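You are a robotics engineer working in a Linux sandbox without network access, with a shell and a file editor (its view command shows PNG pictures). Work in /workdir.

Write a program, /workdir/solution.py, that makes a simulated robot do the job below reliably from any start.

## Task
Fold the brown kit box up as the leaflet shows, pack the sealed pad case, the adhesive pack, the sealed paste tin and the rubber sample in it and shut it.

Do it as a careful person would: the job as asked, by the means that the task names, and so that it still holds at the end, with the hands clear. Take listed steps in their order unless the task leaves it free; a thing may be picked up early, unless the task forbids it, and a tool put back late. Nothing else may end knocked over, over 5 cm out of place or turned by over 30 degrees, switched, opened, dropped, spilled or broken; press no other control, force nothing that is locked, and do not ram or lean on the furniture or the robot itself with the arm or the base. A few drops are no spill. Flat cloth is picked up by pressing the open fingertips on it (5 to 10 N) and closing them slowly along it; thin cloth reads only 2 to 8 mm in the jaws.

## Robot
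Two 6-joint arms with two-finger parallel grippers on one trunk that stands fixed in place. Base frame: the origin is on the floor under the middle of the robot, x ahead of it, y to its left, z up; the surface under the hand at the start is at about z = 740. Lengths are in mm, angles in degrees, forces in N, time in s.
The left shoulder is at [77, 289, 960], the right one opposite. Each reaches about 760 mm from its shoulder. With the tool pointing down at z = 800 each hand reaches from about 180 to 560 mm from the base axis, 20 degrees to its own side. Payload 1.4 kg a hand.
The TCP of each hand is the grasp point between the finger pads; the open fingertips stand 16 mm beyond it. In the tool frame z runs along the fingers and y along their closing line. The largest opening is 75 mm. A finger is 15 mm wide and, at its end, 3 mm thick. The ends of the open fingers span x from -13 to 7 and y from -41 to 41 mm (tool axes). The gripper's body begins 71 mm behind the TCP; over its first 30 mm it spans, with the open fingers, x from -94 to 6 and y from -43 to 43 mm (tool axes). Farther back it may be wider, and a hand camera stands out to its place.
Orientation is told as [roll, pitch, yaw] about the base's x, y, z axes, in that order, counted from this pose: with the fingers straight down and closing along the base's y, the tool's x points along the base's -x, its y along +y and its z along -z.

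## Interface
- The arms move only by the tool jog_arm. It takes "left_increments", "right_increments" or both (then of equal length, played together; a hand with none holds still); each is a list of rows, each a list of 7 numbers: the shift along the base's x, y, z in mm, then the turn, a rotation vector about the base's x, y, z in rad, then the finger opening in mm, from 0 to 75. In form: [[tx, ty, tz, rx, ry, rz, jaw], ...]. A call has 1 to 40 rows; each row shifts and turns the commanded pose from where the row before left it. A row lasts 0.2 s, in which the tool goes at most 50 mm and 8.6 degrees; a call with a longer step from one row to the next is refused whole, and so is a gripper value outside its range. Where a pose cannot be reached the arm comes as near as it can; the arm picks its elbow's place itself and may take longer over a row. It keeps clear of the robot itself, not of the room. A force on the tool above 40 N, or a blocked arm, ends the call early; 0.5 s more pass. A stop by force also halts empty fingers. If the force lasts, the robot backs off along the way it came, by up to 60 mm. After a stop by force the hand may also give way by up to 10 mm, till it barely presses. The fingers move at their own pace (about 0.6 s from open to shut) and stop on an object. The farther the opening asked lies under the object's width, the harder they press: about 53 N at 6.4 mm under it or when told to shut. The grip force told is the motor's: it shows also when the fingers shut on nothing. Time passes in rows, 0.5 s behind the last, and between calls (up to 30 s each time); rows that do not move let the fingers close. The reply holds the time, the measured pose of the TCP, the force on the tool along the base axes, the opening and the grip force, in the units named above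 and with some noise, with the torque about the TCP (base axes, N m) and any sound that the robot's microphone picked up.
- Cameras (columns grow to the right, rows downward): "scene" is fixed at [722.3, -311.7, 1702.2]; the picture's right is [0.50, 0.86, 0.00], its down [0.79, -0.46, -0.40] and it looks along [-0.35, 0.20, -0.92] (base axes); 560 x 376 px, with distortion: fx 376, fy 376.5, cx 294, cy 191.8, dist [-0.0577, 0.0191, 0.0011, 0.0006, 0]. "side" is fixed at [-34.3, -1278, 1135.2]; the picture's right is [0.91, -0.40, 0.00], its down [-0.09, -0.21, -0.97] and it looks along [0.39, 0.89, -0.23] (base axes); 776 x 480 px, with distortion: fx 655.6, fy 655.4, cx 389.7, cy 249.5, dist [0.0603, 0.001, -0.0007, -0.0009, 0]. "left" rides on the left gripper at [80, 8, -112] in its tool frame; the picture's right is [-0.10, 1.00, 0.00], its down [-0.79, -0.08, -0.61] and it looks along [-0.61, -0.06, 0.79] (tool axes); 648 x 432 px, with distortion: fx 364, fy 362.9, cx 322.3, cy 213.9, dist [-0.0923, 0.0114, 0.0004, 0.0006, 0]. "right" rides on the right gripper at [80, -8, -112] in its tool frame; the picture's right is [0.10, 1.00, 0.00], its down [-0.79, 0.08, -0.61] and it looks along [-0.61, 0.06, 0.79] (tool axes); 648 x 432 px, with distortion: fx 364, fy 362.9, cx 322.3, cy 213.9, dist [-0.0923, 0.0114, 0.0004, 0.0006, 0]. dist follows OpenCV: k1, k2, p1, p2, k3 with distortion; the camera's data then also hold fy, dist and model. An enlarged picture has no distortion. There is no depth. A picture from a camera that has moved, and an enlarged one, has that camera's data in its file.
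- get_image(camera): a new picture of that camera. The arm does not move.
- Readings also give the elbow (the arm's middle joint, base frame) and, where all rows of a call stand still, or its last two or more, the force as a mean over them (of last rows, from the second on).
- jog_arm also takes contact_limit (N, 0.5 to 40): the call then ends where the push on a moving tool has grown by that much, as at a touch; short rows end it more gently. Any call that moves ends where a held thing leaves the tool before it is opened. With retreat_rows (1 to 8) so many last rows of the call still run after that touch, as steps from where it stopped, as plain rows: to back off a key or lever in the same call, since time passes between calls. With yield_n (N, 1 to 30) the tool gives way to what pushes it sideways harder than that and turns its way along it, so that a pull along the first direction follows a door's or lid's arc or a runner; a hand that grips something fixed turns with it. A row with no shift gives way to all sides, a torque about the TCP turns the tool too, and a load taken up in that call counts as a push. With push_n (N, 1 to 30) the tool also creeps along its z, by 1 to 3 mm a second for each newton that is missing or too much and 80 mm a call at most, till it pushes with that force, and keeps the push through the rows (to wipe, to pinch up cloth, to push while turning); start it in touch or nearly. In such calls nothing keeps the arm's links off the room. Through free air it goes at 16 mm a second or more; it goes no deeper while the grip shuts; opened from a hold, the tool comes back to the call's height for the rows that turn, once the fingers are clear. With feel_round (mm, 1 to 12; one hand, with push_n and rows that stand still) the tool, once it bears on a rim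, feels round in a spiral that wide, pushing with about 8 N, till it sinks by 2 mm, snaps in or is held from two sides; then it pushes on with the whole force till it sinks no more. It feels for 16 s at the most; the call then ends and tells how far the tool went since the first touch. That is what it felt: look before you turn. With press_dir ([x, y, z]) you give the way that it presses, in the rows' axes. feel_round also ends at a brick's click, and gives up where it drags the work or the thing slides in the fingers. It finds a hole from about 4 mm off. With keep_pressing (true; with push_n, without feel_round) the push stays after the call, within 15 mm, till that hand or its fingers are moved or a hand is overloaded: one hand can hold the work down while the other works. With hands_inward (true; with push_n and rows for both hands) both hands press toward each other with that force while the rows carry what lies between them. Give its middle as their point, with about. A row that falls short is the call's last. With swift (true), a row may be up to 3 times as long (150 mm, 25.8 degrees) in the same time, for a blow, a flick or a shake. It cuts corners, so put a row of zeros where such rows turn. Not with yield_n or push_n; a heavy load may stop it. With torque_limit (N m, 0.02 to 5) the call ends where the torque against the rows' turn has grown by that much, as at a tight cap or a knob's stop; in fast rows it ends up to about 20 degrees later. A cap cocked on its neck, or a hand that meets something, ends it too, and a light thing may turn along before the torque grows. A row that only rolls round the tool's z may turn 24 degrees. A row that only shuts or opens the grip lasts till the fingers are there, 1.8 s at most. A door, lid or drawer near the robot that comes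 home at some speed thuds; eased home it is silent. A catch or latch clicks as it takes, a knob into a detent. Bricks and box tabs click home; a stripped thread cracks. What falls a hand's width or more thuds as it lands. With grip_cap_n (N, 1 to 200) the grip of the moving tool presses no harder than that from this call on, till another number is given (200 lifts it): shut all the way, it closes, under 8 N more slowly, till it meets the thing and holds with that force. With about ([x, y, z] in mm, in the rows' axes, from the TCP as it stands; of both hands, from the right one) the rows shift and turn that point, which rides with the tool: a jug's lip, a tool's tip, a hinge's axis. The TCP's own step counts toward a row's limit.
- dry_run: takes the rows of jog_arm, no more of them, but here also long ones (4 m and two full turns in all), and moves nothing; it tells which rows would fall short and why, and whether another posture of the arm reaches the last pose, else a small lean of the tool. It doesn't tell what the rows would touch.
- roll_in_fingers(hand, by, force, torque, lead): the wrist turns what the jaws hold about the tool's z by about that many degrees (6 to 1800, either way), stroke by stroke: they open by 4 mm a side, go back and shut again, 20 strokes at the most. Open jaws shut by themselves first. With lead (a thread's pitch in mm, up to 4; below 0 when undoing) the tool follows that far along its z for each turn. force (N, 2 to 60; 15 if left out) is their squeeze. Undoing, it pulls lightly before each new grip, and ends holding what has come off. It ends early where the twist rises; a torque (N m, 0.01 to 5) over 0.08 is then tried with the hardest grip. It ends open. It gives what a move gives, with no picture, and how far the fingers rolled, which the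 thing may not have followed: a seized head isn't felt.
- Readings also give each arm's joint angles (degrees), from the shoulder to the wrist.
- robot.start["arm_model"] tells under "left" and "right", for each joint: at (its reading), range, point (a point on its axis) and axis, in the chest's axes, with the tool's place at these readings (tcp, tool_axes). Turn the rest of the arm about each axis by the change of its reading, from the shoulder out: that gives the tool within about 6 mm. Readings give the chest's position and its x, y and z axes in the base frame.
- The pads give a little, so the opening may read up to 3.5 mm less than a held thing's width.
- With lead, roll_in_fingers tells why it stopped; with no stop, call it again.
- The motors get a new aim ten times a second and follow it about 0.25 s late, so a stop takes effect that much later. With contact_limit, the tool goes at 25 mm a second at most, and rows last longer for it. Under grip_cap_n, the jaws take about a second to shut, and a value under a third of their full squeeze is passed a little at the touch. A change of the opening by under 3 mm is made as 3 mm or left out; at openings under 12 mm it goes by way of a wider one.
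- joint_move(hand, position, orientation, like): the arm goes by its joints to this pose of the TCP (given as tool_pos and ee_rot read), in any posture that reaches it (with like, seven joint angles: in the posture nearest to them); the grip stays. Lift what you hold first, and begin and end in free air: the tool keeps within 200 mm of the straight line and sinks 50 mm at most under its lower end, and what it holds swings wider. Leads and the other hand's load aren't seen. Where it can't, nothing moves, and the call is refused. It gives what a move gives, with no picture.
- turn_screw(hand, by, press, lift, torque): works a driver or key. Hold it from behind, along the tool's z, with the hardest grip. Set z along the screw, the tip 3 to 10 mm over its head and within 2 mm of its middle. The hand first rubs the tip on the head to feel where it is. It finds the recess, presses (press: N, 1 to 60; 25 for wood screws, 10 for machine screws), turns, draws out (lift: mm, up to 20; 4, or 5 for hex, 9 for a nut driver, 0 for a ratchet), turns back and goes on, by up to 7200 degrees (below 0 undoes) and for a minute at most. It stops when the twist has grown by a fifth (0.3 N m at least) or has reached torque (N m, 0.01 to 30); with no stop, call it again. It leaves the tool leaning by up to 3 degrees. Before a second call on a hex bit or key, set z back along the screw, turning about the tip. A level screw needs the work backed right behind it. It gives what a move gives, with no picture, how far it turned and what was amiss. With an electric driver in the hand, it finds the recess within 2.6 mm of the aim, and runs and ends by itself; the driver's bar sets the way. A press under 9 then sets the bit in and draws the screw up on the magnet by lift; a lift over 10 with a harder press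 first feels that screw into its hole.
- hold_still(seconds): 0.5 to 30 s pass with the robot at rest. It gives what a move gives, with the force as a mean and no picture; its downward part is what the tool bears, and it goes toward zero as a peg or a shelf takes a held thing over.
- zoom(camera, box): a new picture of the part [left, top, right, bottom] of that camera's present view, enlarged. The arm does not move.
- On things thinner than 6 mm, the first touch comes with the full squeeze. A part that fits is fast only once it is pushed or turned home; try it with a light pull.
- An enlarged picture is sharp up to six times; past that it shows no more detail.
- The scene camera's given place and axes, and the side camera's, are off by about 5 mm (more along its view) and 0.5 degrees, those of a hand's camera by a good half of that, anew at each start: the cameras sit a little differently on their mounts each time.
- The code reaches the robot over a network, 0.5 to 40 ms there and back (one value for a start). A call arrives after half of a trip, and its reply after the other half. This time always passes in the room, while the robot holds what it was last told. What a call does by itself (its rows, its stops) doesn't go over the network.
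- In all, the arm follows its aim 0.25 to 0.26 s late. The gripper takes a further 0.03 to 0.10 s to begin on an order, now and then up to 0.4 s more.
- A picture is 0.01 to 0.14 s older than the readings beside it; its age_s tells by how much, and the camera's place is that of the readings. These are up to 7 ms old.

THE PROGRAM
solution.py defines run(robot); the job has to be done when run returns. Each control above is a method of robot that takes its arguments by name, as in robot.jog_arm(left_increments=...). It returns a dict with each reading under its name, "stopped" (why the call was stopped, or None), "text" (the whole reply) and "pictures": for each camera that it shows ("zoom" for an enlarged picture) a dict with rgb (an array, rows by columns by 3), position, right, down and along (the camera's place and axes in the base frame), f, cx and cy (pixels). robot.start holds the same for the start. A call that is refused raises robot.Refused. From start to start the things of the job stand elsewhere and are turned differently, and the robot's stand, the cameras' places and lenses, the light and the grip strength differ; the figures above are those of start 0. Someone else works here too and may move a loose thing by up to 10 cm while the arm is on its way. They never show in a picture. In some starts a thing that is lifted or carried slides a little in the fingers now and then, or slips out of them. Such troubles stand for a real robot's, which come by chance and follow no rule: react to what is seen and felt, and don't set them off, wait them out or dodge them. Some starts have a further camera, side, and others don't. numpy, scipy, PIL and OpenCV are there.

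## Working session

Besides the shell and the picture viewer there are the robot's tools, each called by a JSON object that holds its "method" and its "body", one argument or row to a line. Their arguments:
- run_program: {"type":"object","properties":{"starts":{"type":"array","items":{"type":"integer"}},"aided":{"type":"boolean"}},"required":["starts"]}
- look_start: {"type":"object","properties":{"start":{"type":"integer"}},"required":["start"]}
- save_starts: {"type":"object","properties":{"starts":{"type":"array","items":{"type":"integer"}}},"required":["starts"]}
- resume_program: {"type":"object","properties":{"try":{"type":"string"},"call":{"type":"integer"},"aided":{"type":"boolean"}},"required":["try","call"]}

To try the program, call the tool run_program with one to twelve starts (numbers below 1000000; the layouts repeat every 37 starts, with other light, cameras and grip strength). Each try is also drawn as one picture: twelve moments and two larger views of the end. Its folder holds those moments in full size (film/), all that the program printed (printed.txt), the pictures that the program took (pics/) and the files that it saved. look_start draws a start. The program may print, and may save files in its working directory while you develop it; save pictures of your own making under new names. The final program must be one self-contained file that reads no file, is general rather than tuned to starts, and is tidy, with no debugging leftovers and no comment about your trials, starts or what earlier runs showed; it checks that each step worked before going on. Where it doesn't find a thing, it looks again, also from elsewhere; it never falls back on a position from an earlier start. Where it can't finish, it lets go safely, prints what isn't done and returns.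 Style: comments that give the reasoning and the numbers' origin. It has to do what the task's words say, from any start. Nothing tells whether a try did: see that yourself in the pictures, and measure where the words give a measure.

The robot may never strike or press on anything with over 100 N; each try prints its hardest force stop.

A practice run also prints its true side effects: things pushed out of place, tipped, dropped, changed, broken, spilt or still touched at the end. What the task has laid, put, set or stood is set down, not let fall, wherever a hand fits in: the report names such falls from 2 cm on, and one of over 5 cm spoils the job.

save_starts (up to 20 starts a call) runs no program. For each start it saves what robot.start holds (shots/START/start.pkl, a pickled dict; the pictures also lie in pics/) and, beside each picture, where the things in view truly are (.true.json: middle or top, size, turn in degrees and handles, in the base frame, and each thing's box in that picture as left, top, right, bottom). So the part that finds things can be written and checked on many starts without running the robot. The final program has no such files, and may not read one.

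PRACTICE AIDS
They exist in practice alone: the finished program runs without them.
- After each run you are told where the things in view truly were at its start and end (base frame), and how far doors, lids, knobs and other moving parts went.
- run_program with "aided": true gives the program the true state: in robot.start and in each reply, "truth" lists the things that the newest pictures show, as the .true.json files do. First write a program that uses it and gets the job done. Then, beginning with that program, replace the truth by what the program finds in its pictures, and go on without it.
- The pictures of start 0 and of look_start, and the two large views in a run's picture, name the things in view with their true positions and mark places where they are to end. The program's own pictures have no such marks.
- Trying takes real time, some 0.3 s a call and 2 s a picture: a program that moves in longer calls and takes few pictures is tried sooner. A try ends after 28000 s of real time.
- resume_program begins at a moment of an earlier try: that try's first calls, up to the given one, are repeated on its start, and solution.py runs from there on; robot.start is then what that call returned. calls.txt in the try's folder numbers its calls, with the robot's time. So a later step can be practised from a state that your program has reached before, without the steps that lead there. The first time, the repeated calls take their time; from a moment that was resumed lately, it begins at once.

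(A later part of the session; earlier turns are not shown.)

{"method": "run_program", "body": {
  "starts": [0,5,10,20,33,21],
  "aided": true
}}

```text
start 0: the program ran to its end; ended at 742 s after 391 calls; force stops 4, the hardest at 40 N; side effects: none; picture: runs/049_start0/film.png
truly, at the start (base frame, mm): brown kit box middle [434.0, -173.0, 741.0], turned -178.0 degrees; sealed pad case middle [630.0, 55.0, 749.0], turned 165.0 degrees; brown kit box inside top [434.0, -175.0, 743.0], turned -178.0 degrees; adhesive pack middle [535.0, 100.0, 750.0], turned -12.0 degrees; sealed paste tin middle [349.0, 86.0, 749.0], turned -170.0 degrees; rubber sample middle [425.0, 120.0, 749.0], turned 32.0 degrees; brown kit box right side middle [316.0, -178.0, 741.0], turned to 0.0 degrees (shut 90.0, open 0.0); brown kit box right back ear middle [321.0, -291.0, 741.0], turned to 0.0 degrees (shut 90.0, open 0.0); brown kit box right front ear middle [311.0, -66.0, 741.0], turned to -0.0 degrees (shut 90.0, open 0.0); brown kit box back wall middle [438.0, -286.0, 741.0], turned to -0.0 degrees (shut 90.0, open 0.0); brown kit box inner wall middle [426.0, -1.0, 741.0], turned to -0.0 degrees (shut 90.0, open 0.0); brown kit box front wall middle [429.0, -60.0, 741.0], turned to -0.0 degrees (shut 90.0, open 0.0); brown kit box wall top middle [428.0, -30.0, 741.0], turned to -0.0 degrees (shut 90.0, open 0.0); brown kit box left side middle [552.0, -168.0, 741.0], turned to 0.0 degrees (shut 90.0, open 0.0); brown kit box right lid wing middle [336.0, -402.0, 741.0], turned to 0.0 degrees (shut 90.0, open 0.0); brown kit box left back ear middle [556.0, -281.0, 741.0], turned to 0.0 degrees (shut 90.0, open 0.0)
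truly, at the end (base frame, mm): brown kit box middle [429.0, -163.0, 741.0], turned -174.0 degrees; sealed pad case middle [630.0, 55.0, 749.0], turned 165.0 degrees; brown kit box inside top [429.0, -165.0, 743.0], turned -174.0 degrees; adhesive pack middle [535.0, 100.0, 750.0], turned -12.0 degrees; sealed paste tin middle [349.0, 86.0, 749.0], turned -170.0 degrees; rubber sample middle [425.0, 120.0, 749.0], turned 32.0 degrees; brown kit box left back ear middle [538.0, -266.0, 767.0], turned to 0.0 degrees (shut 90.0, open 0.0); brown kit box left side middle [527.0, -154.0, 767.0], turned to 74.7 degrees (shut 90.0, open 0.0); brown kit box back wall middle [440.0, -276.0, 741.0], turned to -0.0 degrees (shut 90.0, open 0.0); brown kit box left lid wing middle [537.0, -378.0, 762.0], turned to 92.4 degrees (shut 90.0, open 0.0); brown kit box left front ear middle [516.0, -42.0, 767.0], turned to -0.2 degrees (shut 90.0, open 0.0); brown kit box lid middle [450.0, -383.0, 741.0], turned to 0.0 degrees (shut 90.0, open 0.0); brown kit box right back ear middle [323.0, -287.0, 748.0], turned to -0.0 degrees (shut 90.0, open 0.0); brown kit box front wall middle [418.0, -50.0, 742.0], turned to 0.0 degrees (shut 90.0, open 0.0); brown kit box right side middle [312.0, -175.0, 748.0], turned to 15.0 degrees (shut 90.0, open 0.0); box leaflet middle [747.0, -220.0, 873.0], turned -90.0 degrees
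truly, parts that move: brown kit box right side turns from 90 (shut) to 0 (open) degrees: 0 at the start, 0 to 15.2 on the way, 15 at the end; brown kit box right back ear turns from 90 (shut) to 0 (open) degrees: 0 at the start, 0 to 0.3 on the way, -0 at the end; brown kit box right front ear turns from 90 (shut) to 0 (open) degrees: -0 at the start, -0 to 0.4 on the way, 0.3 at the end; brown kit box back wall turns from 90 (shut) to 0 (open) degrees: -0 at the start, -0.3 to 0.2 on the way, -0 at the end; brown kit box inner wall turns from 90 (shut) to 0 (open) degrees: -0 at the start, -0 to 122 on the way, 69.5 at the end; brown kit box front wall turns from 90 (shut) to 0 (open) degrees: -0 at the start, -0.4 to 0.9 on the way, 0 at the end; brown kit box wall top turns from 90 (shut) to 0 (open) degrees: -0 at the start, -0.8 to 9.3 on the way, 0.9 at the end; brown kit box left side turns from 90 (shut) to 0 (open) degrees: 0 at the start, 0 to 129.5 on the way, 74.7 at the end
m and 6.0 degrees)
CK sides 89
mode 0
Lift inner r 0 1 40 | 50/8/0 49/2/43 50/4/23 => 13 d -2 2 -1 t172
right hand: stopped in row 2 (right hand): the force on the tool passed its limit at 40 N (the readings are from after the stop); the commanded pose is now the measured one
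Lift inner r 0 1 40 | => 13 d 1 3 0 t185
Lift inner r 0 1 40 | 48/5/12 48/0/54 48/2/33 => 19 d 1 -1 0 t205
Climb inner r 0 1 40 | 2/53/85 2/53/86 2/53/86 2/53/129 2/53/90 74/0/72 => 72 d -2 9 0 t235
mode 1
Lift nw r 0 1 40 | 43/12/0 41/12/42 40/8/21 => 16 d -4 -1 1 t259
right hand: stopped in row 2 (right hand): the force on the tool passed its limit at 40 N (the readings are from after the stop); the commanded pose is now the measured one
Climb nw r 0 1 34 | 26/0/10 75/0/13 => 13 d 7 -1 0 t274
Climb nw r 0 1 34 | 15/53/39 2/53/82 2/53/85 2/53/122 2/53/90 75/0/70 => 70 d 0 -2 0 t304
Flatten nw r 0 1 28 | 40/5/99 61/0/81 => 71 d -2 0 0 t341
Flatten nw r 0 1 28 | 42/6/102 61/0/84 => 71 d 2 0 0 t379
   look 229 right 0.87 nw:77/71~2
Flatten nw r 0 1 28 | 42/6/101 61/0/81 => 71 d -2 1 1 t419
Flatten nw r 0 1 28 | 41/5/99 66/0/75 => 71 d 1 2 0 t457
right hand: stopped in row 14 (right hand): the force on the tool passed its limit at 40 N (the readings are from after the stop); the commanded pose is now the measured one
Flatten nw r 0 1 28 | 59/0/85 74/0/71 => 71 d 7 0 1 t476
Flatten nw r 0 1 28 | 41/0/162 61/0/100 => 96 d -4 0 0 t513
mode 2
Lift fw r -30 -1 28 | 48/11/0 46/0/9 46/0/9 => 9 d 9 -1 0 t538
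shift far 0 1 0 [ 452. -165.    7.] [ 435. -158.    0.] [ 447. -166.    8.] inner=70 near=15 nw=96 far=75 fw=9 t555
Lift fw r -30 -1 40 | 42/14/9 41/7/51 41/7/30 => 21 d 1 1 0 t581
right hand: stopped in row 2 (right hand): the force on the tool passed its limit at 40 N (the readings are from after the stop); the commanded pose is now the measured one
Climb fw r -30 -1 40 | => 21 d 2 0 0 t597
Climb fw r -30 -1 40 | 2/53/85 2/53/87 2/53/87 2/53/128 2/53/93 74/0/75 => 75 d 4 -2 0 t626
Flatten fw r -30 1 40 | 32/2/134 65/0/79 => 79 d -8 1 -2 t664
Flatten fw r 0 1 40 | 31/0/154 63/0/92 => 92 d -3 -1 -1 t700
mode 0
shift far 0 1 0 [ 444. -166.    4.] [ 440. -108.    0.] [ 440. -165.    5.] inner=70 near=15 nw=96 far=74 fw=92 t712
shift far 0 1 0 [ 440. -165.    5.] [ 440. -108.    0.] [ 436. -167.    6.] inner=70 near=15 nw=96 far=75 fw=92 t723
shift far 0 1 0 [ 436. -167.    6.] [ 440. -108.    0.] [ 435. -166.    6.] inner=70 near=15 nw=96 far=75 fw=92 t739
TROUBLE no room for the hands (flap)

start 5: the program ran to its end; ended at 777 s after 502 calls; force stops 0; side effects: none; picture: runs/049_start5/film.png
truly, at the start (base frame, mm): brown kit box middle [395.0, -190.0, 741.0], turned 165.0 degrees; sealed pad case middle [430.0, 73.0, 749.0], turned -163.0 degrees; brown kit box inside top [395.0, -192.0, 743.0], turned 165.0 degrees; adhesive pack middle [551.0, 139.0, 750.0], turned 76.0 degrees; sealed paste tin middle [329.0, 84.0, 749.0], turned 125.0 degrees; rubber sample middle [585.0, 33.0, 749.0], turned -10.0 degrees; brown kit box right side middle [281.0, -160.0, 741.0], turned to -0.0 degrees (shut 90.0, open 0.0); brown kit box back wall middle [366.0, -300.0, 741.0], turned to -0.0 degrees (shut 90.0, open 0.0); brown kit box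 right back ear middle [252.0, -269.0, 741.0], turned to 0.0 degrees (shut 90.0, open 0.0); brown kit box front wall middle [425.0, -81.0, 741.0], turned to -0.0 degrees (shut 90.0, open 0.0); brown kit box right front ear middle [310.0, -51.0, 741.0], turned to -0.0 degrees (shut 90.0, open 0.0); brown kit box wall top middle [432.0, -52.0, 741.0], turned to -0.0 degrees (shut 90.0, open 0.0); brown kit box left side middle [510.0, -221.0, 741.0], turned to 0.0 degrees (shut 90.0, open 0.0); brown kit box inner wall middle [440.0, -24.0, 741.0], turned to -0.0 degrees (shut 90.0, open 0.0); brown kit box left back ear middle [481.0, -330.0, 741.0], turned to 0.0 degrees (shut 90.0, open 0.0); brown kit box left front ear middle [538.0, -112.0, 741.0], turned to -0.0 degrees (shut 90.0, open 0.0)
truly, at the end (base frame, mm): brown kit box middle [353.0, -180.0, 741.0], turned 176.0 degrees; sealed pad case middle [430.0, 73.0, 749.0], turned -163.0 degrees; brown kit box inside top [353.0, -182.0, 743.0], turned 176.0 degrees; adhesive pack middle [551.0, 139.0, 750.0], turned 76.0 degrees; sealed paste tin middle [329.0, 84.0, 749.0], turned 125.0 degrees; rubber sample middle [585.0, 33.0, 749.0], turned -10.0 degrees; brown kit box inner wall middle [363.0, -26.0, 767.0], turned to 70.1 degrees (shut 90.0, open 0.0); brown kit box front wall middle [361.0, -67.0, 742.0], turned to 0.1 degrees (shut 90.0, open 0.0); brown kit box left front ear middle [459.0, -74.0, 767.0], turned to -0.2 degrees (shut 90.0, open 0.0); brown kit box wall top middle [362.0, -37.0, 742.0], turned to 1.2 degrees (shut 90.0, open 0.0); brown kit box left side middle [451.0, -186.0, 767.0], turned to 75.0 degrees (shut 90.0, open 0.0); brown kit box right front ear middle [243.0, -60.0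, 743.0], turned to 0.1 degrees (shut 90.0, open 0.0); brown kit box right side middle [235.0, -172.0, 743.0], turned to 3.5 degrees (shut 90.0, open 0.0); brown kit box back wall middle [346.0, -293.0, 742.0], turned to 0.0 degrees (shut 90.0, open 0.0); brown kit box left back ear middle [444.0, -299.0, 767.0], turned to 0.1 degrees (shut 90.0, open 0.0); brown kit box right back ear middle [228.0, -285.0, 743.0], turned to 0.5 degrees (shut 90.0, open 0.0)
truly, parts that move: brown kit box right side turns from 90 (shut) to 0 (open) degrees: -0 at the start, -0 to 4.8 on the way, 3.5 at the end; brown kit box back wall turns from 90 (shut) to 0 (open) degrees: -0 at the start, -0.4 to 0.8 on the way, 0 at the end; brown kit box right back ear turns from 90 (shut) to 0 (open) degrees: 0 at the start, 0 to 0.7 on the way, 0.5 at the end; brown kit box front wall turns from 90 (shut) to 0 (open) degrees: -0 at the start, -0.3 to 0.9 on the way, 0.1 at the end; brown kit box right front ear turns from 90 (shut) to 0 (open) degrees: -0 at the start, -0 to 0.1 on the way, 0.1 at the end; brown kit box wall top turns from 90 (shut) to 0 (open) degrees: -0 at the start, -1.1 to 10.4 on the way, 1.2 at the end; brown kit box left side turns from 90 (shut) to 0 (open) degrees: 0 at the start, 0 to 130 on the way, 75 at the end; brown kit box inner wall turns from 90 (shut) to 0 (open) degrees: -0 at the start, -0 to 122.4 on the way, 70.1 at the end
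ear r 60 1 40 | 53/6/0 51/0/3 51/0/3 => 3 d -3 0 1 t195
Lift near r 60 1 40 | 53/5/3 51/0/3 51/0/3 => 3 d -2 1 0 t218
Lift near r 60 1 40 | 52/2/4 50/0/4 51/0/4 => 4 d -2 4 0 t242
Lift near r 60 1 40 | 52/4/4 51/0/3 51/0/3 => 3 d -2 0 0 t265
Lift near r 60 1 40 | 52/4/5 50/0/3 50/0/3 => 3 d -5 1 0 t288
shift far 0 1 0 [ 378. -180.  -12.] [ 420. -158.    0.] [ 378. -177.  -11.] near=3 far=75 t302
shift far 0 1 0 [ 378. -177.  -11.] [ 420. -158.    0.] [ 375. -177.  -12.] near=3 far=75 t314
shift far 0 1 0 [ 375. -177.  -12.] [ 420. -158.    0.] [ 370. -174.  -11.] near=3 far=75 t325
TROUBLE no room for the hands (near)
CK sides 204
mode 1
Lift inner r -45 1 40 | 54/11/1 50/8/42 49/10/22 => 10 d -2 -1 0 t347
Lift inner r 0 1 40 | 51/9/11 46/10/53 46/12/34 => 19 d 2 0 0 t369
Climb inner r 0 1 40 | 2/50/87 2/50/88 2/51/88 2/50/130 2/50/92 75/0/72 => 72 d 1 1 0 t398
mode 2
shift far 0 1 0 [ 372. -175.  -12.] [ 400. -172.    0.] [ 366. -174.  -11.] inner=70 near=4 far=75 t410
shift far 0 1 0 [ 366. -174.  -11.] [ 400. -172.    0.] [ 360. -173.  -11.] inner=70 near=4 far=75 t422
shift far 0 1 0 [ 360. -173.  -11.] [ 400. -172.    0.] [ 356. -170.  -10.] inner=70 near=4 far=75 t435
TROUBLE no room for the hands (near wing)
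mode 0
Lift fw r 0 1 34 | 44/0/0 43/0/0 44/0/0 => 0 d -1 -1 0 t456
Lift fw r 0 1 34 | 45/9/1 43/0/3 43/0/3 => 3 d 1 -2 1 t473
Lift fw r -30 -1 40 | 44/0/3 43/0/3 43/0/3 => 3 d 1 0 0 t495
Lift fw r -30 -1 40 | 44/0/3 43/0/3 43/0/3 => 3 d -1 1 0 t516
Lift fw r -30 -1 40 | 43/0/2 42/0/3 43/0/3 => 3 d -2 0 0 t537
Lift fw r -30 -1 40 | 44/1/3 43/0/3 43/0/3 => 3 d -1 0 0 t558
Lift fw r -30 -1 40 | 44/0/3 43/0/3 43/0/3 => 3 d -4 0 1 t583
Lift fw r 0 1 34 | 44/0/3 43/0/3 43/0/3 => 3 d 1 0 0 t605
Lift fw r -30 -1 40 | 44/0/1 43/0/3 43/0/3 => 3 d 0 -1 0 t629
Lift fw r 0 1 40 | 44/0/3 43/0/3 43/0/3 => 3 d 1 -1 0 t652
Lift fw r 0 1 40 | 44/1/3 43/0/6 43/0/6 => 6 d -1 0 1 t672
Lift fw r 0 1 40 | 43/1/5 42/0/6 42/0/6 => 6 d 0 -2 1 t693
Lift fw r 0 1 40 | 44/4/6 42/0/4 42/0/4 => 4 d 2 -1 0 t716
Lift fw r 0 1 40 | 44/7/5 42/0/5 42/0/5 => 5 d 0 -1 1 t737
TROUBLE the far wing panel does not stay up
mode 1
shift far 0 1 0 [ 352. -178.   -4.] [ 360. -123.    0.] [ 350. -178.   -3.] inner=70 near=4 far=75 fw=5 t751
shift far 0 1 0 [ 350. -178.   -3.] [ 360. -123.    0.] [ 353. -176.   -4.] inner=70 near=4 far=75 fw=5 t763
shift far 0 1 0 [ 353. -176.   -4.] [ 360. -124.    0.] [ 353. -175.   -4.] inner=70 near=4 far=75 fw=5 t775
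TROUBLE no room for the hands (flap)

start 10: the program ran to its end; ended at 906 s after 503 calls; force stops 0; side effects: none; picture: runs/049_start10/film.png
truly, at the start (base frame, mm): brown kit box middle [435.0, -178.0, 741.0], turned 176.0 degrees; sealed pad case middle [399.0, 112.0, 749.0], turned 16.0 degrees; brown kit box inside top [435.0, -179.0, 743.0], turned 176.0 degrees; adhesive pack middle [533.0, 130.0, 750.0], turned -118.0 degrees; sealed paste tin middle [428.0, 191.0, 749.0], turned 109.0 degrees; rubber sample middle [672.0, 111.0, 749.0], turned -36.0 degrees; brown kit box right front ear middle [326.0, -57.0, 741.0], turned to -0.0 degrees (shut 90.0, open 0.0); brown kit box right side middle [317.0, -169.0, 741.0], turned to 0.0 degrees (shut 90.0, open 0.0); brown kit box inner wall middle [448.0, -6.0, 741.0], turned to -0.0 degrees (shut 90.0, open 0.0); brown kit box front wall middle [443.0, -65.0, 741.0], turned to -0.0 degrees (shut 90.0, open 0.0); brown kit box wall top middle [446.0, -35.0, 741.0], turned to -0.0 degrees (shut 90.0, open 0.0); brown kit box right back ear middle [309.0, -281.0, 741.0], turned to 0.0 degrees (shut 90.0, open 0.0); brown kit box back wall middle [426.0, -291.0, 741.0], turned to -0.0 degrees (shut 90.0, open 0.0); brown kit box left front ear middle [561.0, -74.0, 741.0], turned to -0.0 degrees (shut 90.0, open 0.0); brown kit box left side middle [553.0, -187.0, 741.0], turned to 0.0 degrees (shut 90.0, open 0.0); brown kit box right lid wing middle [311.0, -394.0, 741.0], turned to 0.0 degrees (shut 90.0, open 0.0)
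truly, at the end (base frame, mm): brown kit box middle [439.0, -179.0, 741.0], turned 172.0 degrees; sealed pad case middle [399.0, 112.0, 749.0], turned 16.0 degrees; brown kit box inside top [439.0, -181.0, 743.0], turned 172.0 degrees; adhesive pack middle [533.0, 130.0, 750.0], turned -118.0 degrees; sealed paste tin middle [428.0, 191.0, 749.0], turned 109.0 degrees; rubber sample middle [672.0, 111.0, 749.0], turned -36.0 degrees; brown kit box left back ear middle [521.0, -305.0, 767.0], turned to 0.2 degrees (shut 90.0, open 0.0); brown kit box back wall middle [423.0, -291.0, 742.0], turned to 0.0 degrees (shut 90.0, open 0.0); brown kit box right back ear middle [325.0, -276.0, 767.0], turned to 0.1 degrees (shut 90.0, open 0.0); brown kit box left side middle [538.0, -194.0, 767.0], turned to 73.1 degrees (shut 90.0, open 0.0); brown kit box left lid wing middle [489.0, -414.0, 762.0], turned to 97.9 degrees (shut 90.0, open 0.0); brown kit box lid middle [407.0, -398.0, 741.0], turned to -0.0 degrees (shut 90.0, open 0.0); brown kit box right side middle [342.0, -165.0, 767.0], turned to 74.2 degrees (shut 90.0, open 0.0); brown kit box right lid wing middle [321.0, -389.0, 762.0], turned to 92.8 degrees (shut 90.0, open 0.0); brown kit box left front ear middle [554.0, -83.0, 767.0], turned to 0.1 degrees (shut 90.0, open 0.0); brown kit box front wall middle [456.0, -67.0, 741.0], turned to -0.0 degrees (shut 90.0, open 0.0)
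truly, parts that move: brown kit box right front ear turns from 90 (shut) to 0 (open) degrees: -0 at the start, -0.1 to 0.3 on the way, -0 at the end; brown kit box right side turns from 90 (shut) to 0 (open) degrees: 0 at the start, 0 to 128.3 on the way, 74.2 at the end; brown kit box inner wall turns from 90 (shut) to 0 (open) degrees: -0 at the start, -0 to 122 on the way, 69.4 at the end; brown kit box front wall turns from 90 (shut) to 0 (open) degrees: -0 at the start, -0.2 to 1.2 on the way, -0 at the end; brown kit box wall top turns from 90 (shut) to 0 (open) degrees: -0 at the start, -0.3 to 11.2 on the way, 1 at the end; brown kit box right back ear turns from 90 (shut) to 0 (open) degrees: 0 at the start, 0 to 0.2 on the way, 0.1 at the end; brown kit box back wall turns from 90 (shut) to 0 (open) degrees: -0 at the start, -1.5 to 0.4 on the way, 0 at the end; brown kit box left front ear turns from 90 (shut) to 0 (open) degrees: -0 at the start, -0 to 0.5 on the way, 0.1 at the end
51/0/0 => 0 d 2 0 0 t72
Lift far r 60 1 40 | 52/0/1 51/0/1 51/0/1 => 1 d -3 -2 0 t94
Lift far r 60 1 40 | 52/3/2 51/0/0 51/0/0 => 0 d 1 0 0 t115
Lift far r 60 1 40 | 52/0/0 51/0/0 51/0/0 => 0 d 0 0 0 t137
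Lift far r 60 1 40 | 52/0/0 51/0/0 51/0/0 => 0 d -1 -1 1 t159
Lift far r 60 1 40 | 52/0/0 51/0/0 51/0/0 => 0 d 3 -1 0 t182
Lift far r 60 1 40 | 52/0/0 51/0/0 51/0/0 => 0 d -2 -2 0 t203
Lift far r 60 1 40 | 52/0/0 51/0/0 51/0/0 => 0 d 1 1 0 t222
Lift far r 60 1 40 | 52/0/0 51/0/1 51/0/1 => 1 d 0 -1 0 t242
Lift far r 60 1 40 | 52/0/0 51/0/0 51/0/0 => 0 d 1 1 0 t263
Lift far r 60 1 40 | 52/0/0 51/0/0 51/0/0 => 0 d 0 2 -1 t286
Lift far r 60 1 40 | 54/11/0 51/0/16 51/0/15 => 15 d -1 0 0 t309
Climb far r 0 1 40 | 2/54/84 2/54/86 2/54/87 2/54/129 2/54/93 75/0/75 => 75 d 4 0 0 t340
mode 1
Lift near r 0 1 40 | 54/15/1 33/0/11 4/0/11 => 10 d -9 1 -1 t364
Lift near r 0 1 40 | 51/13/10 49/9/53 49/9/32 => 24 d -1 1 0 t388
Climb near r -60 -1 40 | 2/54/85 2/54/85 2/54/86 2/54/128 2/54/92 75/0/74 => 74 d -3 0 0 t419
CK sides 262
mode 2
Lift inner r 0 1 40 | 52/13/0 51/5/44 51/7/23 => 13 d 2 3 0 t436
Lift inner r -45 1 40 | 53/8/12 52/1/55 52/4/35 => 20 d 0 2 0 t458
Climb inner r -45 1 40 | 2/54/87 2/54/89 2/54/88 2/54/129 2/54/91 75/0/72 => 72 d 2 2 0 t487
mode 0
Lift nw r 0 1 40 | 44/7/2 42/0/10 43/0/10 => 10 d 0 1 0 t513
Lift nw r 0 1 40 | 44/3/12 43/0/46 43/0/19 => 19 d 0 -2 0 t538
   look 350 right 1.00 nw:70/74~1
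Climb nw r 0 1 40 | 17/54/32 2/53/82 2/54/84 2/54/127 2/54/90 75/0/74 => 74 d -1 -1 0 t567
Flatten nw r 0 1 40 | 29/4/128 63/0/75 => 75 d 1 1 1 t603
Flatten nw r 0 1 40 | 30/3/132 65/0/78 => 78 d 1 1 1 t641
Flatten nw r 0 1 40 | 32/0/158 64/0/94 => 93 d 0 -1 0 t680
mode 1
Lift fw r 0 1 40 | 46/13/1 23/0/8 0/12/8 => 8 d 0 -3 0 t705
Lift fw r -30 1 40 | 46/8/8 41/11/50 40/9/28 => 21 d -1 0 0 t726
Climb fw r -30 1 40 | 2/54/86 2/54/88 2/54/88 2/54/129 2/54/93 75/0/75 => 75 d 5 -3 -1 t752
Flatten fw r -30 1 40 | 32/1/146 65/0/84 => 84 d -7 2 -1 t790
Flatten fw r 0 1 40 | 32/0/154 59/0/95 => 91 d -4 1 -1 t827
Flatten fw r -30 1 40 | 29/0/163 54/0/109 => 98 d -2 0 0 t863
mode 2
shift near 0 1 0 [ 421. -174.   -7.] [ 492. -130.    0.] [ 427. -175.   -8.] inner=69 near=74 nw=93 far=73 fw=98 t879
shift near 0 1 0 [ 427. -175.   -8.] [ 492. -130.    0.] [ 428. -179.   -8.] inner=69 near=74 nw=93 far=73 fw=98 t892
shift near 0 1 0 [ 428. -179.   -8.] [ 492. -130.    0.] [ 436. -178.   -9.] inner=69 near=74 nw=93 far=73 fw=98 t904
TROUBLE no room for the hands (flap)

start 20: the program ran to its end; ended at 792 s after 462 calls; force stops 1, the hardest at 40 N; side effects: none; picture: runs/049_start20/film.png
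truly, at the start (base frame, mm): brown kit box middle [418.0, -260.0, 741.0], turned 171.0 degrees; sealed pad case middle [560.0, 0.0, 749.0], turned 103.0 degrees; brown kit box inside top [418.0, -262.0, 743.0], turned 171.0 degrees; adhesive pack middle [324.0, 24.0, 750.0], turned 93.0 degrees; sealed paste tin middle [463.0, -14.0, 749.0], turned 110.0 degrees; rubber sample middle [420.0, 76.0, 749.0], turned -45.0 degrees; brown kit box right side middle [301.0, -242.0, 741.0], turned to 0.0 degrees (shut 90.0, open 0.0); brown kit box right front ear middle [319.0, -130.0, 741.0], turned to -0.0 degrees (shut 90.0, open 0.0); brown kit box right back ear middle [284.0, -353.0, 741.0], turned to 0.0 degrees (shut 90.0, open 0.0); brown kit box inner wall middle [446.0, -90.0, 741.0], turned to -0.0 degrees (shut 90.0, open 0.0); brown kit box wall top middle [441.0, -119.0, 741.0], turned to -0.0 degrees (shut 90.0, open 0.0); brown kit box back wall middle [400.0, -372.0, 741.0], turned to -0.0 degrees (shut 90.0, open 0.0); brown kit box front wall middle [436.0, -148.0, 741.0], turned to -0.0 degrees (shut 90.0, open 0.0); brown kit box right lid wing middle [276.0, -465.0, 741.0], turned to 0.0 degrees (shut 90.0, open 0.0); brown kit box left side middle [535.0, -279.0, 741.0], turned to 0.0 degrees (shut 90.0, open 0.0); brown kit box lid middle [383.0, -479.0, 741.0], turned to 0.0 degrees (shut 90.0, open 0.0)
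truly, at the end (base frame, mm): brown kit box middle [431.0, -258.0, 742.0], turned 168.0 degrees; sealed pad case middle [560.0, 0.0, 749.0], turned 103.0 degrees; brown kit box inside top [431.0, -259.0, 743.0], turned 168.0 degrees; adhesive pack middle [324.0, 24.0, 750.0], turned 93.0 degrees; sealed paste tin middle [397.0, -13.0, 749.0], turned 109.0 degrees; rubber sample middle [420.0, 76.0, 749.0], turned -45.0 degrees; brown kit box right back ear middle [311.0, -347.0, 767.0], turned to -0.1 degrees (shut 90.0, open 0.0); brown kit box back wall middle [408.0, -368.0, 741.0], turned to -0.0 degrees (shut 90.0, open 0.0); brown kit box right side middle [334.0, -237.0, 767.0], turned to 74.0 degrees (shut 90.0, open 0.0); brown kit box left back ear middle [523.0, -392.0, 745.0], turned to 0.6 degrees (shut 90.0, open 0.0); brown kit box left side middle [547.0, -282.0, 744.0], turned to 5.9 degrees (shut 90.0, open 0.0); brown kit box lid middle [385.0, -474.0, 741.0], turned to 0.0 degrees (shut 90.0, open 0.0); brown kit box left lid wing middle [468.0, -495.0, 762.0], turned to 94.0 degrees (shut 90.0, open 0.0); brown kit box right front ear middle [358.0, -127.0, 767.0], turned to -0.1 degrees (shut 90.0, open 0.0); brown kit box right lid wing middle [279.0, -455.0, 742.0], turned to 0.2 degrees (shut 90.0, open 0.0); brown kit box front wall middle [455.0, -147.0, 742.0], turned to 0.0 degrees (shut 90.0, open 0.0)
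truly, parts that move: brown kit box right side turns from 90 (shut) to 0 (open) degrees: 0 at the start, 0 to 128.1 on the way, 74 at the end; brown kit box right front ear turns from 90 (shut) to 0 (open) degrees: -0 at the start, -0.1 to -0 on the way, -0.1 at the end; brown kit box right back ear turns from 90 (shut) to 0 (open) degrees: 0 at the start, -0.1 to 0.2 on the way, -0.1 at the end; brown kit box inner wall turns from 90 (shut) to 0 (open) degrees: -0 at the start, -0 to 123 on the way, 70.3 at the end; brown kit box wall top turns from 90 (shut) to 0 (open) degrees: -0 at the start, -0.2 to 13.9 on the way, 1.1 at the end; brown kit box back wall turns from 90 (shut) to 0 (open) degrees: -0 at the start, -0.1 to 1.3 on the way, -0 at the end; brown kit box front wall turns from 90 (shut) to 0 (open) degrees: -0 at the start, -0.2 to 0.5 on the way, 0 at the end; brown kit box right lid wing turns from 90 (shut) to 0 (open) degrees: 0 at the start, 0 to 0.2 on the way, 0.2 at the end
0/0 => 0 d -2 -1 0 t205
Lift far r 0 1 40 | 51/0/0 51/0/0 51/0/0 => 0 d -2 1 -1 t222
Lift far r 0 1 40 | 51/0/0 50/0/0 51/0/0 => 0 d -2 -2 0 t238
Lift far r 0 1 40 | 52/6/1 51/0/5 51/0/5 => 5 d 0 2 -1 t260
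Lift far r 0 1 40 | 51/0/5 51/0/7 51/0/7 => 7 d -1 1 -1 t284
Lift far r 0 1 40 | 51/0/5 50/0/7 51/0/7 => 7 d -3 0 0 t303
Lift far r 0 1 40 | 51/0/6 51/0/6 51/0/6 => 6 d 0 -2 0 t322
Lift far r 0 1 40 | 51/2/7 50/0/6 50/0/6 => 6 d 0 1 0 t344
TROUBLE the far panel does not stay up
mode 1
Lift near r 60 1 40 | 55/14/0 24/0/11 0/12/11 => 11 d -7 5 1 t371
Lift near r 60 1 40 | 50/14/11 48/10/54 48/10/33 => 24 d -1 0 0 t396
Climb near r 0 1 40 | 2/51/84 2/51/86 2/51/86 2/51/127 2/52/91 75/0/74 => 74 d -2 2 0 t428
CK sides 262
mode 2
Lift inner r 0 1 40 | 54/10/0 52/2/45 53/4/23 => 12 d 1 4 0 t452
Lift inner r 0 1 40 | 51/8/11 50/1/55 50/4/34 => 19 d 1 3 0 t474
Climb inner r 0 1 40 | 12/51/49 2/50/86 2/51/86 2/51/129 2/52/91 75/0/72 => 72 d 0 8 0 t503
mode 0
shift near 0 1 0 [ 396. -242.  -12.] [ 394. -256.    0.] [ 404. -249.  -12.] inner=71 near=74 far=6 t518
right hand: right hand out of reach, approached as far as the arm can: row 7 (row 7: the arm would meet the robot's body; short by 4.0 mm and 1.0 degrees)
Lift nw r 0 -1 40 | 75/0/0 => 0 d 0 3 0 t536
Lift nw r 0 -1 40 | => 0 d 0 0 0 t540
TROUBLE right hand: right hand out of reach, approached as far as the arm can: row 13 (row 13: the arm would meet the robot's body; short by 14.0 mm and 0.0 degrees)
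mode 1
Lift fw r -30 1 40 | 40/13/0 0/2/0 0/3/0 => 0 d 3 -3 1 t565
right hand: stopped in row 5 (right hand): the force on the tool passed its limit at 40 N (the readings are from after the stop); the commanded pose is now the measured one
Lift fw r -30 1 40 | 50/14/0 27/0/11 0/0/11 74/0/11 => 11 d 4 -1 0 t589
Lift fw r -30 1 40 | 44/14/11 40/13/54 40/12/32 => 24 d 0 0 0 t612
Climb fw r -30 1 40 | 2/51/86 2/51/88 2/51/88 2/51/130 2/51/94 75/0/76 => 76 d 8 -1 0 t640
Flatten fw r 0 1 40 | 29/0/152 65/0/91 => 91 d 0 0 0 t676
Flatten fw r 0 1 40 | 29/0/150 54/0/100 => 91 d -2 0 0 t711
Flatten fw r 0 1 40 | 31/0/156 53/0/108 => 94 d 0 0 0 t747
mode 2
shift near 0 1 0 [ 417. -251.  -11.] [ 414. -207.    0.] [ 420. -251.  -11.] inner=70 near=74 far=6 fw=94 t764
shift near 0 1 0 [ 420. -251.  -11.] [ 414. -207.    0.] [ 430. -254.  -12.] inner=70 near=74 far=6 fw=94 t777
shift near 0 1 0 [ 430. -254.  -12.] [ 434. -207.    0.] [ 435. -257.  -12.] inner=70 near=74 far=6 fw=94 t790
TROUBLE no room for the hands (flap)

start 33: the program ran to its end; ended at 531 s after 295 calls; force stops 0; side effects: none; picture: runs/049_start33/film.png
truly, at the start (base frame, mm): brown kit box middle [395.0, -208.0, 741.0], turned 160.0 degrees; sealed pad case middle [507.0, 35.0, 749.0], turned 76.0 degrees; brown kit box inside top [395.0, -210.0, 743.0], turned 160.0 degrees; adhesive pack middle [636.0, 83.0, 750.0], turned -141.0 degrees; sealed paste tin middle [348.0, 70.0, 749.0], turned -6.0 degrees; rubber sample middle [280.0, 130.0, 749.0], turned 110.0 degrees; brown kit box right side middle [284.0, -168.0, 741.0], turned to -0.0 degrees (shut 90.0, open 0.0); brown kit box front wall middle [434.0, -102.0, 741.0], turned to -0.0 degrees (shut 90.0, open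 0.0); brown kit box right front ear middle [323.0, -62.0, 741.0], turned to -0.0 degrees (shut 90.0, open 0.0); brown kit box wall top middle [445.0, -74.0, 741.0], turned to -0.0 degrees (shut 90.0, open 0.0); brown kit box back wall middle [357.0, -315.0, 741.0], turned to -0.0 degrees (shut 90.0, open 0.0); brown kit box inner wall middle [455.0, -46.0, 741.0], turned to -0.0 degrees (shut 90.0, open 0.0); brown kit box right back ear middle [246.0, -273.0, 741.0], turned to 0.0 degrees (shut 90.0, open 0.0); brown kit box left side middle [506.0, -249.0, 741.0], turned to 0.0 degrees (shut 90.0, open 0.0); brown kit box left front ear middle [545.0, -143.0, 741.0], turned to -0.0 degrees (shut 90.0, open 0.0); brown kit box left back ear middle [468.0, -354.0, 741.0], turned to 0.0 degrees (shut 90.0, open 0.0)
truly, at the end (base frame, mm): brown kit box middle [390.0, -187.0, 741.0], turned 159.0 degrees; sealed pad case middle [507.0, 35.0, 749.0], turned 76.0 degrees; brown kit box inside top [390.0, -189.0, 743.0], turned 159.0 degrees; adhesive pack middle [636.0, 83.0, 750.0], turned -141.0 degrees; sealed paste tin middle [348.0, 70.0, 749.0], turned -6.0 degrees; rubber sample middle [280.0, 130.0, 749.0], turned 110.0 degrees; brown kit box left back ear middle [441.0, -328.0, 767.0], turned to -0.0 degrees (shut 90.0, open 0.0); brown kit box back wall middle [349.0, -293.0, 741.0], turned to -0.0 degrees (shut 90.0, open 0.0); brown kit box right back ear middle [257.0, -256.0, 767.0], turned to 0.3 degrees (shut 90.0, open 0.0); brown kit box left side middle [482.0, -223.0, 767.0], turned to 74.8 degrees (shut 90.0, open 0.0); brown kit box left lid wing middle [388.0, -428.0, 762.0], turned to 94.9 degrees (shut 90.0, open 0.0); brown kit box lid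 middle [310.0, -394.0, 741.0], turned to 0.0 degrees (shut 90.0, open 0.0); brown kit box right side middle [298.0, -152.0, 767.0], turned to 73.8 degrees (shut 90.0, open 0.0); brown kit box right lid wing middle [208.0, -358.0, 742.0], turned to 0.1 degrees (shut 90.0, open 0.0); brown kit box lid flap middle [272.0, -490.0, 742.0], turned to 1.0 degrees (shut 90.0, open 0.0); brown kit box left front ear middle [523.0, -118.0, 767.0], turned to -0.2 degrees (shut 90.0, open 0.0)
truly, parts that move: brown kit box right side turns from 90 (shut) to 0 (open) degrees: -0 at the start, -0 to 129.5 on the way, 73.8 at the end; brown kit box front wall turns from 90 (shut) to 0 (open) degrees: -0 at the start, -0.2 to 0.8 on the way, 0 at the end; brown kit box right front ear turns from 90 (shut) to 0 (open) degrees: -0 at the start, -0.1 to 0.1 on the way, -0.1 at the end; brown kit box wall top turns from 90 (shut) to 0 (open) degrees: -0 at the start, -0.7 to 10 on the way, 1.2 at the end; brown kit box back wall turns from 90 (shut) to 0 (open) degrees: -0 at the start, -0.2 to 0.4 on the way, -0 at the end; brown kit box inner wall turns from 90 (shut) to 0 (open) degrees: -0 at the start, -0.1 to 122.5 on the way, 69.9 at the end; brown kit box right back ear turns from 90 (shut) to 0 (open) degrees: 0 at the start, 0 to 0.5 on the way, 0.3 at the end; brown kit box left side turns from 90 (shut) to 0 (open) degrees: 0 at the start, 0 to 129.6 on the way, 74.8 at the end
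CK cal 30
[ 394.4 -205.3  -19.8] [ 253.4  600.4 -551.3] ['paste tin', 'pad case', 'rubber sample', 'adhesive pack']
mode 1
Lift far r 0 -1 40 | 53/10/0 28/0/6 0/24/5 => 5 d 7 -5 1 t72
Lift far r 0 1 40 | 51/15/5 48/9/47 48/9/25 => 18 d 1 0 -1 t97
Climb far r 0 -1 40 | 2/53/86 2/53/88 2/54/88 2/53/129 2/52/92 75/0/75 => 75 d 1 -1 0 t129
mode 2
Lift near r 0 1 40 | 52/15/0 50/2/42 52/0/17 => 17 d 0 2 0 t151
Climb near r 0 1 40 | 20/53/42 2/53/86 2/53/87 2/53/129 2/53/91 75/0/75 => 75 d -5 1 -1 t182
CK sides 110
mode 0
Lift inner r 0 1 40 | 50/9/1 50/4/44 50/5/23 => 13 d 2 5 0 t202
Lift inner r 0 1 40 | 50/9/13 48/2/56 49/6/35 => 20 d 1 1 0 t225
   look 158 right 0.84 inner:65/72~1
Climb inner r -45 1 40 | 2/53/86 2/53/88 2/53/88 2/53/129 2/53/92 75/0/72 => 72 d -2 1 0 t253
mode 1
   look 160 right 0.78 inner:65/72~1
shift near 0 1 0 [ 399. -200.  -20.] [ 379. -208.    0.] [ 404. -198.  -21.] inner=70 near=75 far=74 t266
   look 168 right 0.88 inner:65/72~1
shift near 0 1 0 [ 404. -198.  -21.] [ 379. -207.    0.] [ 405. -199.  -21.] inner=70 near=75 far=74 t277
   look 176 right 0.88 inner:66/72~1
   look 182 right 0.88 inner:66/72~1
shift near 0 1 0 [ 405. -199.  -21.] [ 379. -207.    0.] [ 407. -200.  -21.] inner=70 near=75 far=74 t288
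TROUBLE no room for the hands (near wing)
mode 2
Lift fw r -30 1 40 | 46/12/1 45/0/14 45/0/14 => 14 d 1 -3 1 t321
Climb fw r -30 -1 40 | 7/53/66 2/53/87 2/53/87 2/52/130 2/53/92 74/0/75 => 75 d 5 -1 0 t351
Flatten fw r -30 -1 28 | 42/6/119 64/0/77 => 77 d -6 6 -1 t384
Flatten fw r -30 -1 28 | 41/6/110 64/0/77 => 77 d -7 7 -1 t419
Flatten fw r -30 -1 28 | 41/2/146 63/0/90 => 88 d -2 4 0 t455
Flatten fw r -30 -1 28 | 39/0/158 55/0/105 => 95 d 0 0 0 t491
mode 0
   look 271 right 0.92 inner:66/71~1
shift far 0 -1 0 [ 399. -186.  -22.] [ 364. -134.    0.] [ 395. -184.  -22.] inner=70 near=74 far=75 fw=95 t504
   look 279 right 0.95 inner:66/71~1
   look 285 right 0.78 inner:66/71~1
shift far 0 -1 0 [ 395. -184.  -22.] [ 364. -134.    0.] [ 393. -183.  -21.] inner=70 near=74 far=75 fw=95 t517
   look 287 right 0.95 inner:66/71~1
shift far 0 -1 0 [ 393. -183.  -21.] [ 364. -134.    0.] [ 389. -183.  -21.] inner=70 near=74 far=75 fw=95 t528
TROUBLE no room for the hands (flap)

start 21: the program ran to its end; ended at 699 s after 368 calls; force stops 0; side effects: none; picture: runs/049_start21/film.png
truly, at the start (base frame, mm): brown kit box middle [432.0, -239.0, 741.0], turned 170.0 degrees; sealed pad case middle [430.0, 61.0, 749.0], turned 137.0 degrees; brown kit box inside top [431.0, -241.0, 743.0], turned 170.0 degrees; adhesive pack middle [551.0, 1.0, 750.0], turned 138.0 degrees; sealed paste tin middle [329.0, 17.0, 749.0], turned 84.0 degrees; rubber sample middle [334.0, 94.0, 749.0], turned -6.0 degrees; brown kit box right side middle [315.0, -218.0, 741.0], turned to 0.0 degrees (shut 90.0, open 0.0); brown kit box right back ear middle [296.0, -329.0, 741.0], turned to 0.0 degrees (shut 90.0, open 0.0); brown kit box right front ear middle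 [335.0, -108.0, 741.0], turned to -0.0 degrees (shut 90.0, open 0.0); brown kit box back wall middle [412.0, -351.0, 741.0], turned to -0.0 degrees (shut 90.0, open 0.0); brown kit box front wall middle [451.0, -127.0, 741.0], turned to -0.0 degrees (shut 90.0, open 0.0); brown kit box right lid wing middle [287.0, -442.0, 741.0], turned to 0.0 degrees (shut 90.0, open 0.0); brown kit box wall top middle [456.0, -98.0, 741.0], turned to -0.0 degrees (shut 90.0, open 0.0); brown kit box inner wall middle [462.0, -69.0, 741.0], turned to -0.0 degrees (shut 90.0, open 0.0); brown kit box lid middle [393.0, -457.0, 741.0], turned to 0.0 degrees (shut 90.0, open 0.0); brown kit box left side middle [548.0, -259.0, 741.0], turned to 0.0 degrees (shut 90.0, open 0.0)
truly, at the end (base frame, mm): brown kit box middle [472.0, -246.0, 742.0], turned 169.0 degrees; sealed pad case middle [430.0, 61.0, 749.0], turned 137.0 degrees; brown kit box inside top [472.0, -248.0, 743.0], turned 169.0 degrees; adhesive pack middle [551.0, 1.0, 750.0], turned 138.0 degrees; sealed paste tin middle [329.0, 17.0, 749.0], turned 84.0 degrees; rubber sample middle [334.0, 94.0, 749.0], turned -6.0 degrees; brown kit box right back ear middle [352.0, -336.0, 766.0], turned to 0.1 degrees (shut 90.0, open 0.0); brown kit box back wall middle [450.0, -357.0, 742.0], turned to 0.0 degrees (shut 90.0, open 0.0); brown kit box right lid wing middle [344.0, -449.0, 762.0], turned to 94.6 degrees (shut 90.0, open 0.0); brown kit box right side middle [374.0, -226.0, 767.0], turned to 70.2 degrees (shut 90.0, open 0.0); brown kit box lid middle [429.0, -463.0, 742.0], turned to -0.0 degrees (shut 90.0, open 0.0); brown kit box left back ear middle [547.0, -376.0, 767.0], turned to 0.1 degrees (shut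 90.0, open 0.0); brown kit box left lid wing middle [512.0, -483.0, 762.0], turned to 94.5 degrees (shut 90.0, open 0.0); brown kit box left side middle [570.0, -266.0, 767.0], turned to 72.9 degrees (shut 90.0, open 0.0); brown kit box lid flap middle [408.0, -564.0, 742.0], turned to 0.5 degrees (shut 90.0, open 0.0); brown kit box right front ear middle [396.0, -116.0, 766.0], turned to 0.1 degrees (shut 90.0, open 0.0)
truly, parts that move: brown kit box right side turns from 90 (shut) to 0 (open) degrees: 0 at the start, 0 to 121.8 on the way, 70.2 at the end; brown kit box right back ear turns from 90 (shut) to 0 (open) degrees: 0 at the start, 0 to 0.2 on the way, 0.1 at the end; brown kit box right front ear turns from 90 (shut) to 0 (open) degrees: -0 at the start, -0 to 0.3 on the way, 0.1 at the end; brown kit box back wall turns from 90 (shut) to 0 (open) degrees: -0 at the start, -0.4 to 0.6 on the way, 0 at the end; brown kit box front wall turns from 90 (shut) to 0 (open) degrees: -0 at the start, -0.2 to 1 on the way, -0 at the end; brown kit box right lid wing turns from 90 (shut) to 0 (open) degrees: 0 at the start, 0 to 158.1 on the way, 94.6 at the end; brown kit box wall top turns from 90 (shut) to 0 (open) degrees: -0 at the start, -1.2 to 10.1 on the way, 1 at the end; brown kit box inner wall turns from 90 (shut) to 0 (open) degrees: -0 at the start, -0.1 to 121.6 on the way, 69.3 at the end
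CK cal 30
[ 431.8 -236.5   -9.5] [ 254.8  601.8 -587.5] ['pad case', 'paste tin', 'adhesive pack', 'rubber sample']
mode 2
Lift far r 60 1 40 | 50/9/0 48/0/2 48/0/2 => 2 d -3 2 -1 t73
Lift far r 60 1 40 | 52/14/2 50/3/42 50/4/20 => 17 d -3 -3 0 t95
Climb far r 0 1 40 | 2/51/85 2/50/87 2/51/87 2/50/128 2/51/92 75/0/75 => 75 d 4 3 0 t120
mode 0
Lift near r 0 1 40 | 53/8/1 51/0/9 51/0/9 => 9 d -2 2 0 t144
Lift near r 0 1 40 | 52/6/10 51/0/51 51/4/27 => 23 d -3 1 0 t167
Climb near r 0 1 34 | 2/50/83 2/50/85 2/50/86 2/50/121 2/49/91 75/0/70 => 70 d 1 -4 -1 t198
CK sides 118
mode 1
Lift inner r 0 1 40 | 52/11/0 47/9/42 47/9/22 => 8 d -1 0 0 t220
Lift inner r 0 1 40 | 51/9/10 46/10/53 46/10/33 => 20 d 2 2 0 t244
Climb inner r 0 1 40 | 2/50/86 2/50/87 2/50/87 2/50/128 2/50/90 75/0/71 => 71 d 3 3 0 t273
mode 2
Lift nw r -30 -1 40 | 47/13/0 46/0/14 46/0/14 => 14 d -1 -1 0 t296
Lift nw r -30 -1 40 | 43/10/14 42/1/58 42/3/35 => 27 d -2 0 0 t318
   look 211 right 0.89 nw:67/71~2
Climb nw r 0 -1 34 | 2/50/83 2/50/86 2/50/86 2/50/122 2/50/91 75/0/71 => 71 d -3 1 1 t349
Flatten nw r 0 1 34 | 33/3/131 62/0/78 => 75 d 2 4 0 t390
Flatten nw r 0 1 34 | 34/0/102 65/0/75 => 75 d 2 2 2 t427
   look 253 right 0.99 nw:89/93~1
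Flatten nw r 0 1 34 | 34/0/155 65/0/93 => 93 d 1 -1 0 t465
   look 266 right 0.93 nw:91/95~1
Flatten nw r 0 1 34 | 33/0/158 53/0/109 => 95 d -1 -1 0 t504
Flatten nw r 0 1 34 | 34/0/158 52/0/111 => 95 d 0 0 0 t546
mode 0
Lift fw r 0 1 40 | 45/8/2 42/0/12 43/0/12 => 12 d 0 0 0 t567
Lift fw r 0 1 40 | 44/6/13 43/1/54 44/5/30 => 25 d 1 -1 0 t591
Climb fw r 0 1 40 | 2/50/86 2/50/88 2/50/88 2/50/129 2/50/93 75/0/75 => 75 d 7 -5 0 t620
Flatten fw r 0 1 40 | 29/0/158 65/0/95 => 95 d 0 1 -1 t656
mode 1
shift near 0 1 0 [ 436. -231.   -8.] [ 465. -190.    0.] [ 446. -234.   -9.] inner=69 near=70 nw=95 far=73 fw=94 t671
shift near 0 1 0 [ 446. -234.   -9.] [ 465. -190.    0.] [ 459. -240.  -10.] inner=69 near=70 nw=95 far=73 fw=94 t682
shift near 0 1 0 [ 459. -240.  -10.] [ 465. -190.    0.] [ 471. -245.  -11.] inner=69 near=70 nw=95 far=73 fw=94 t696
TROUBLE no room for the hands (flap)
```

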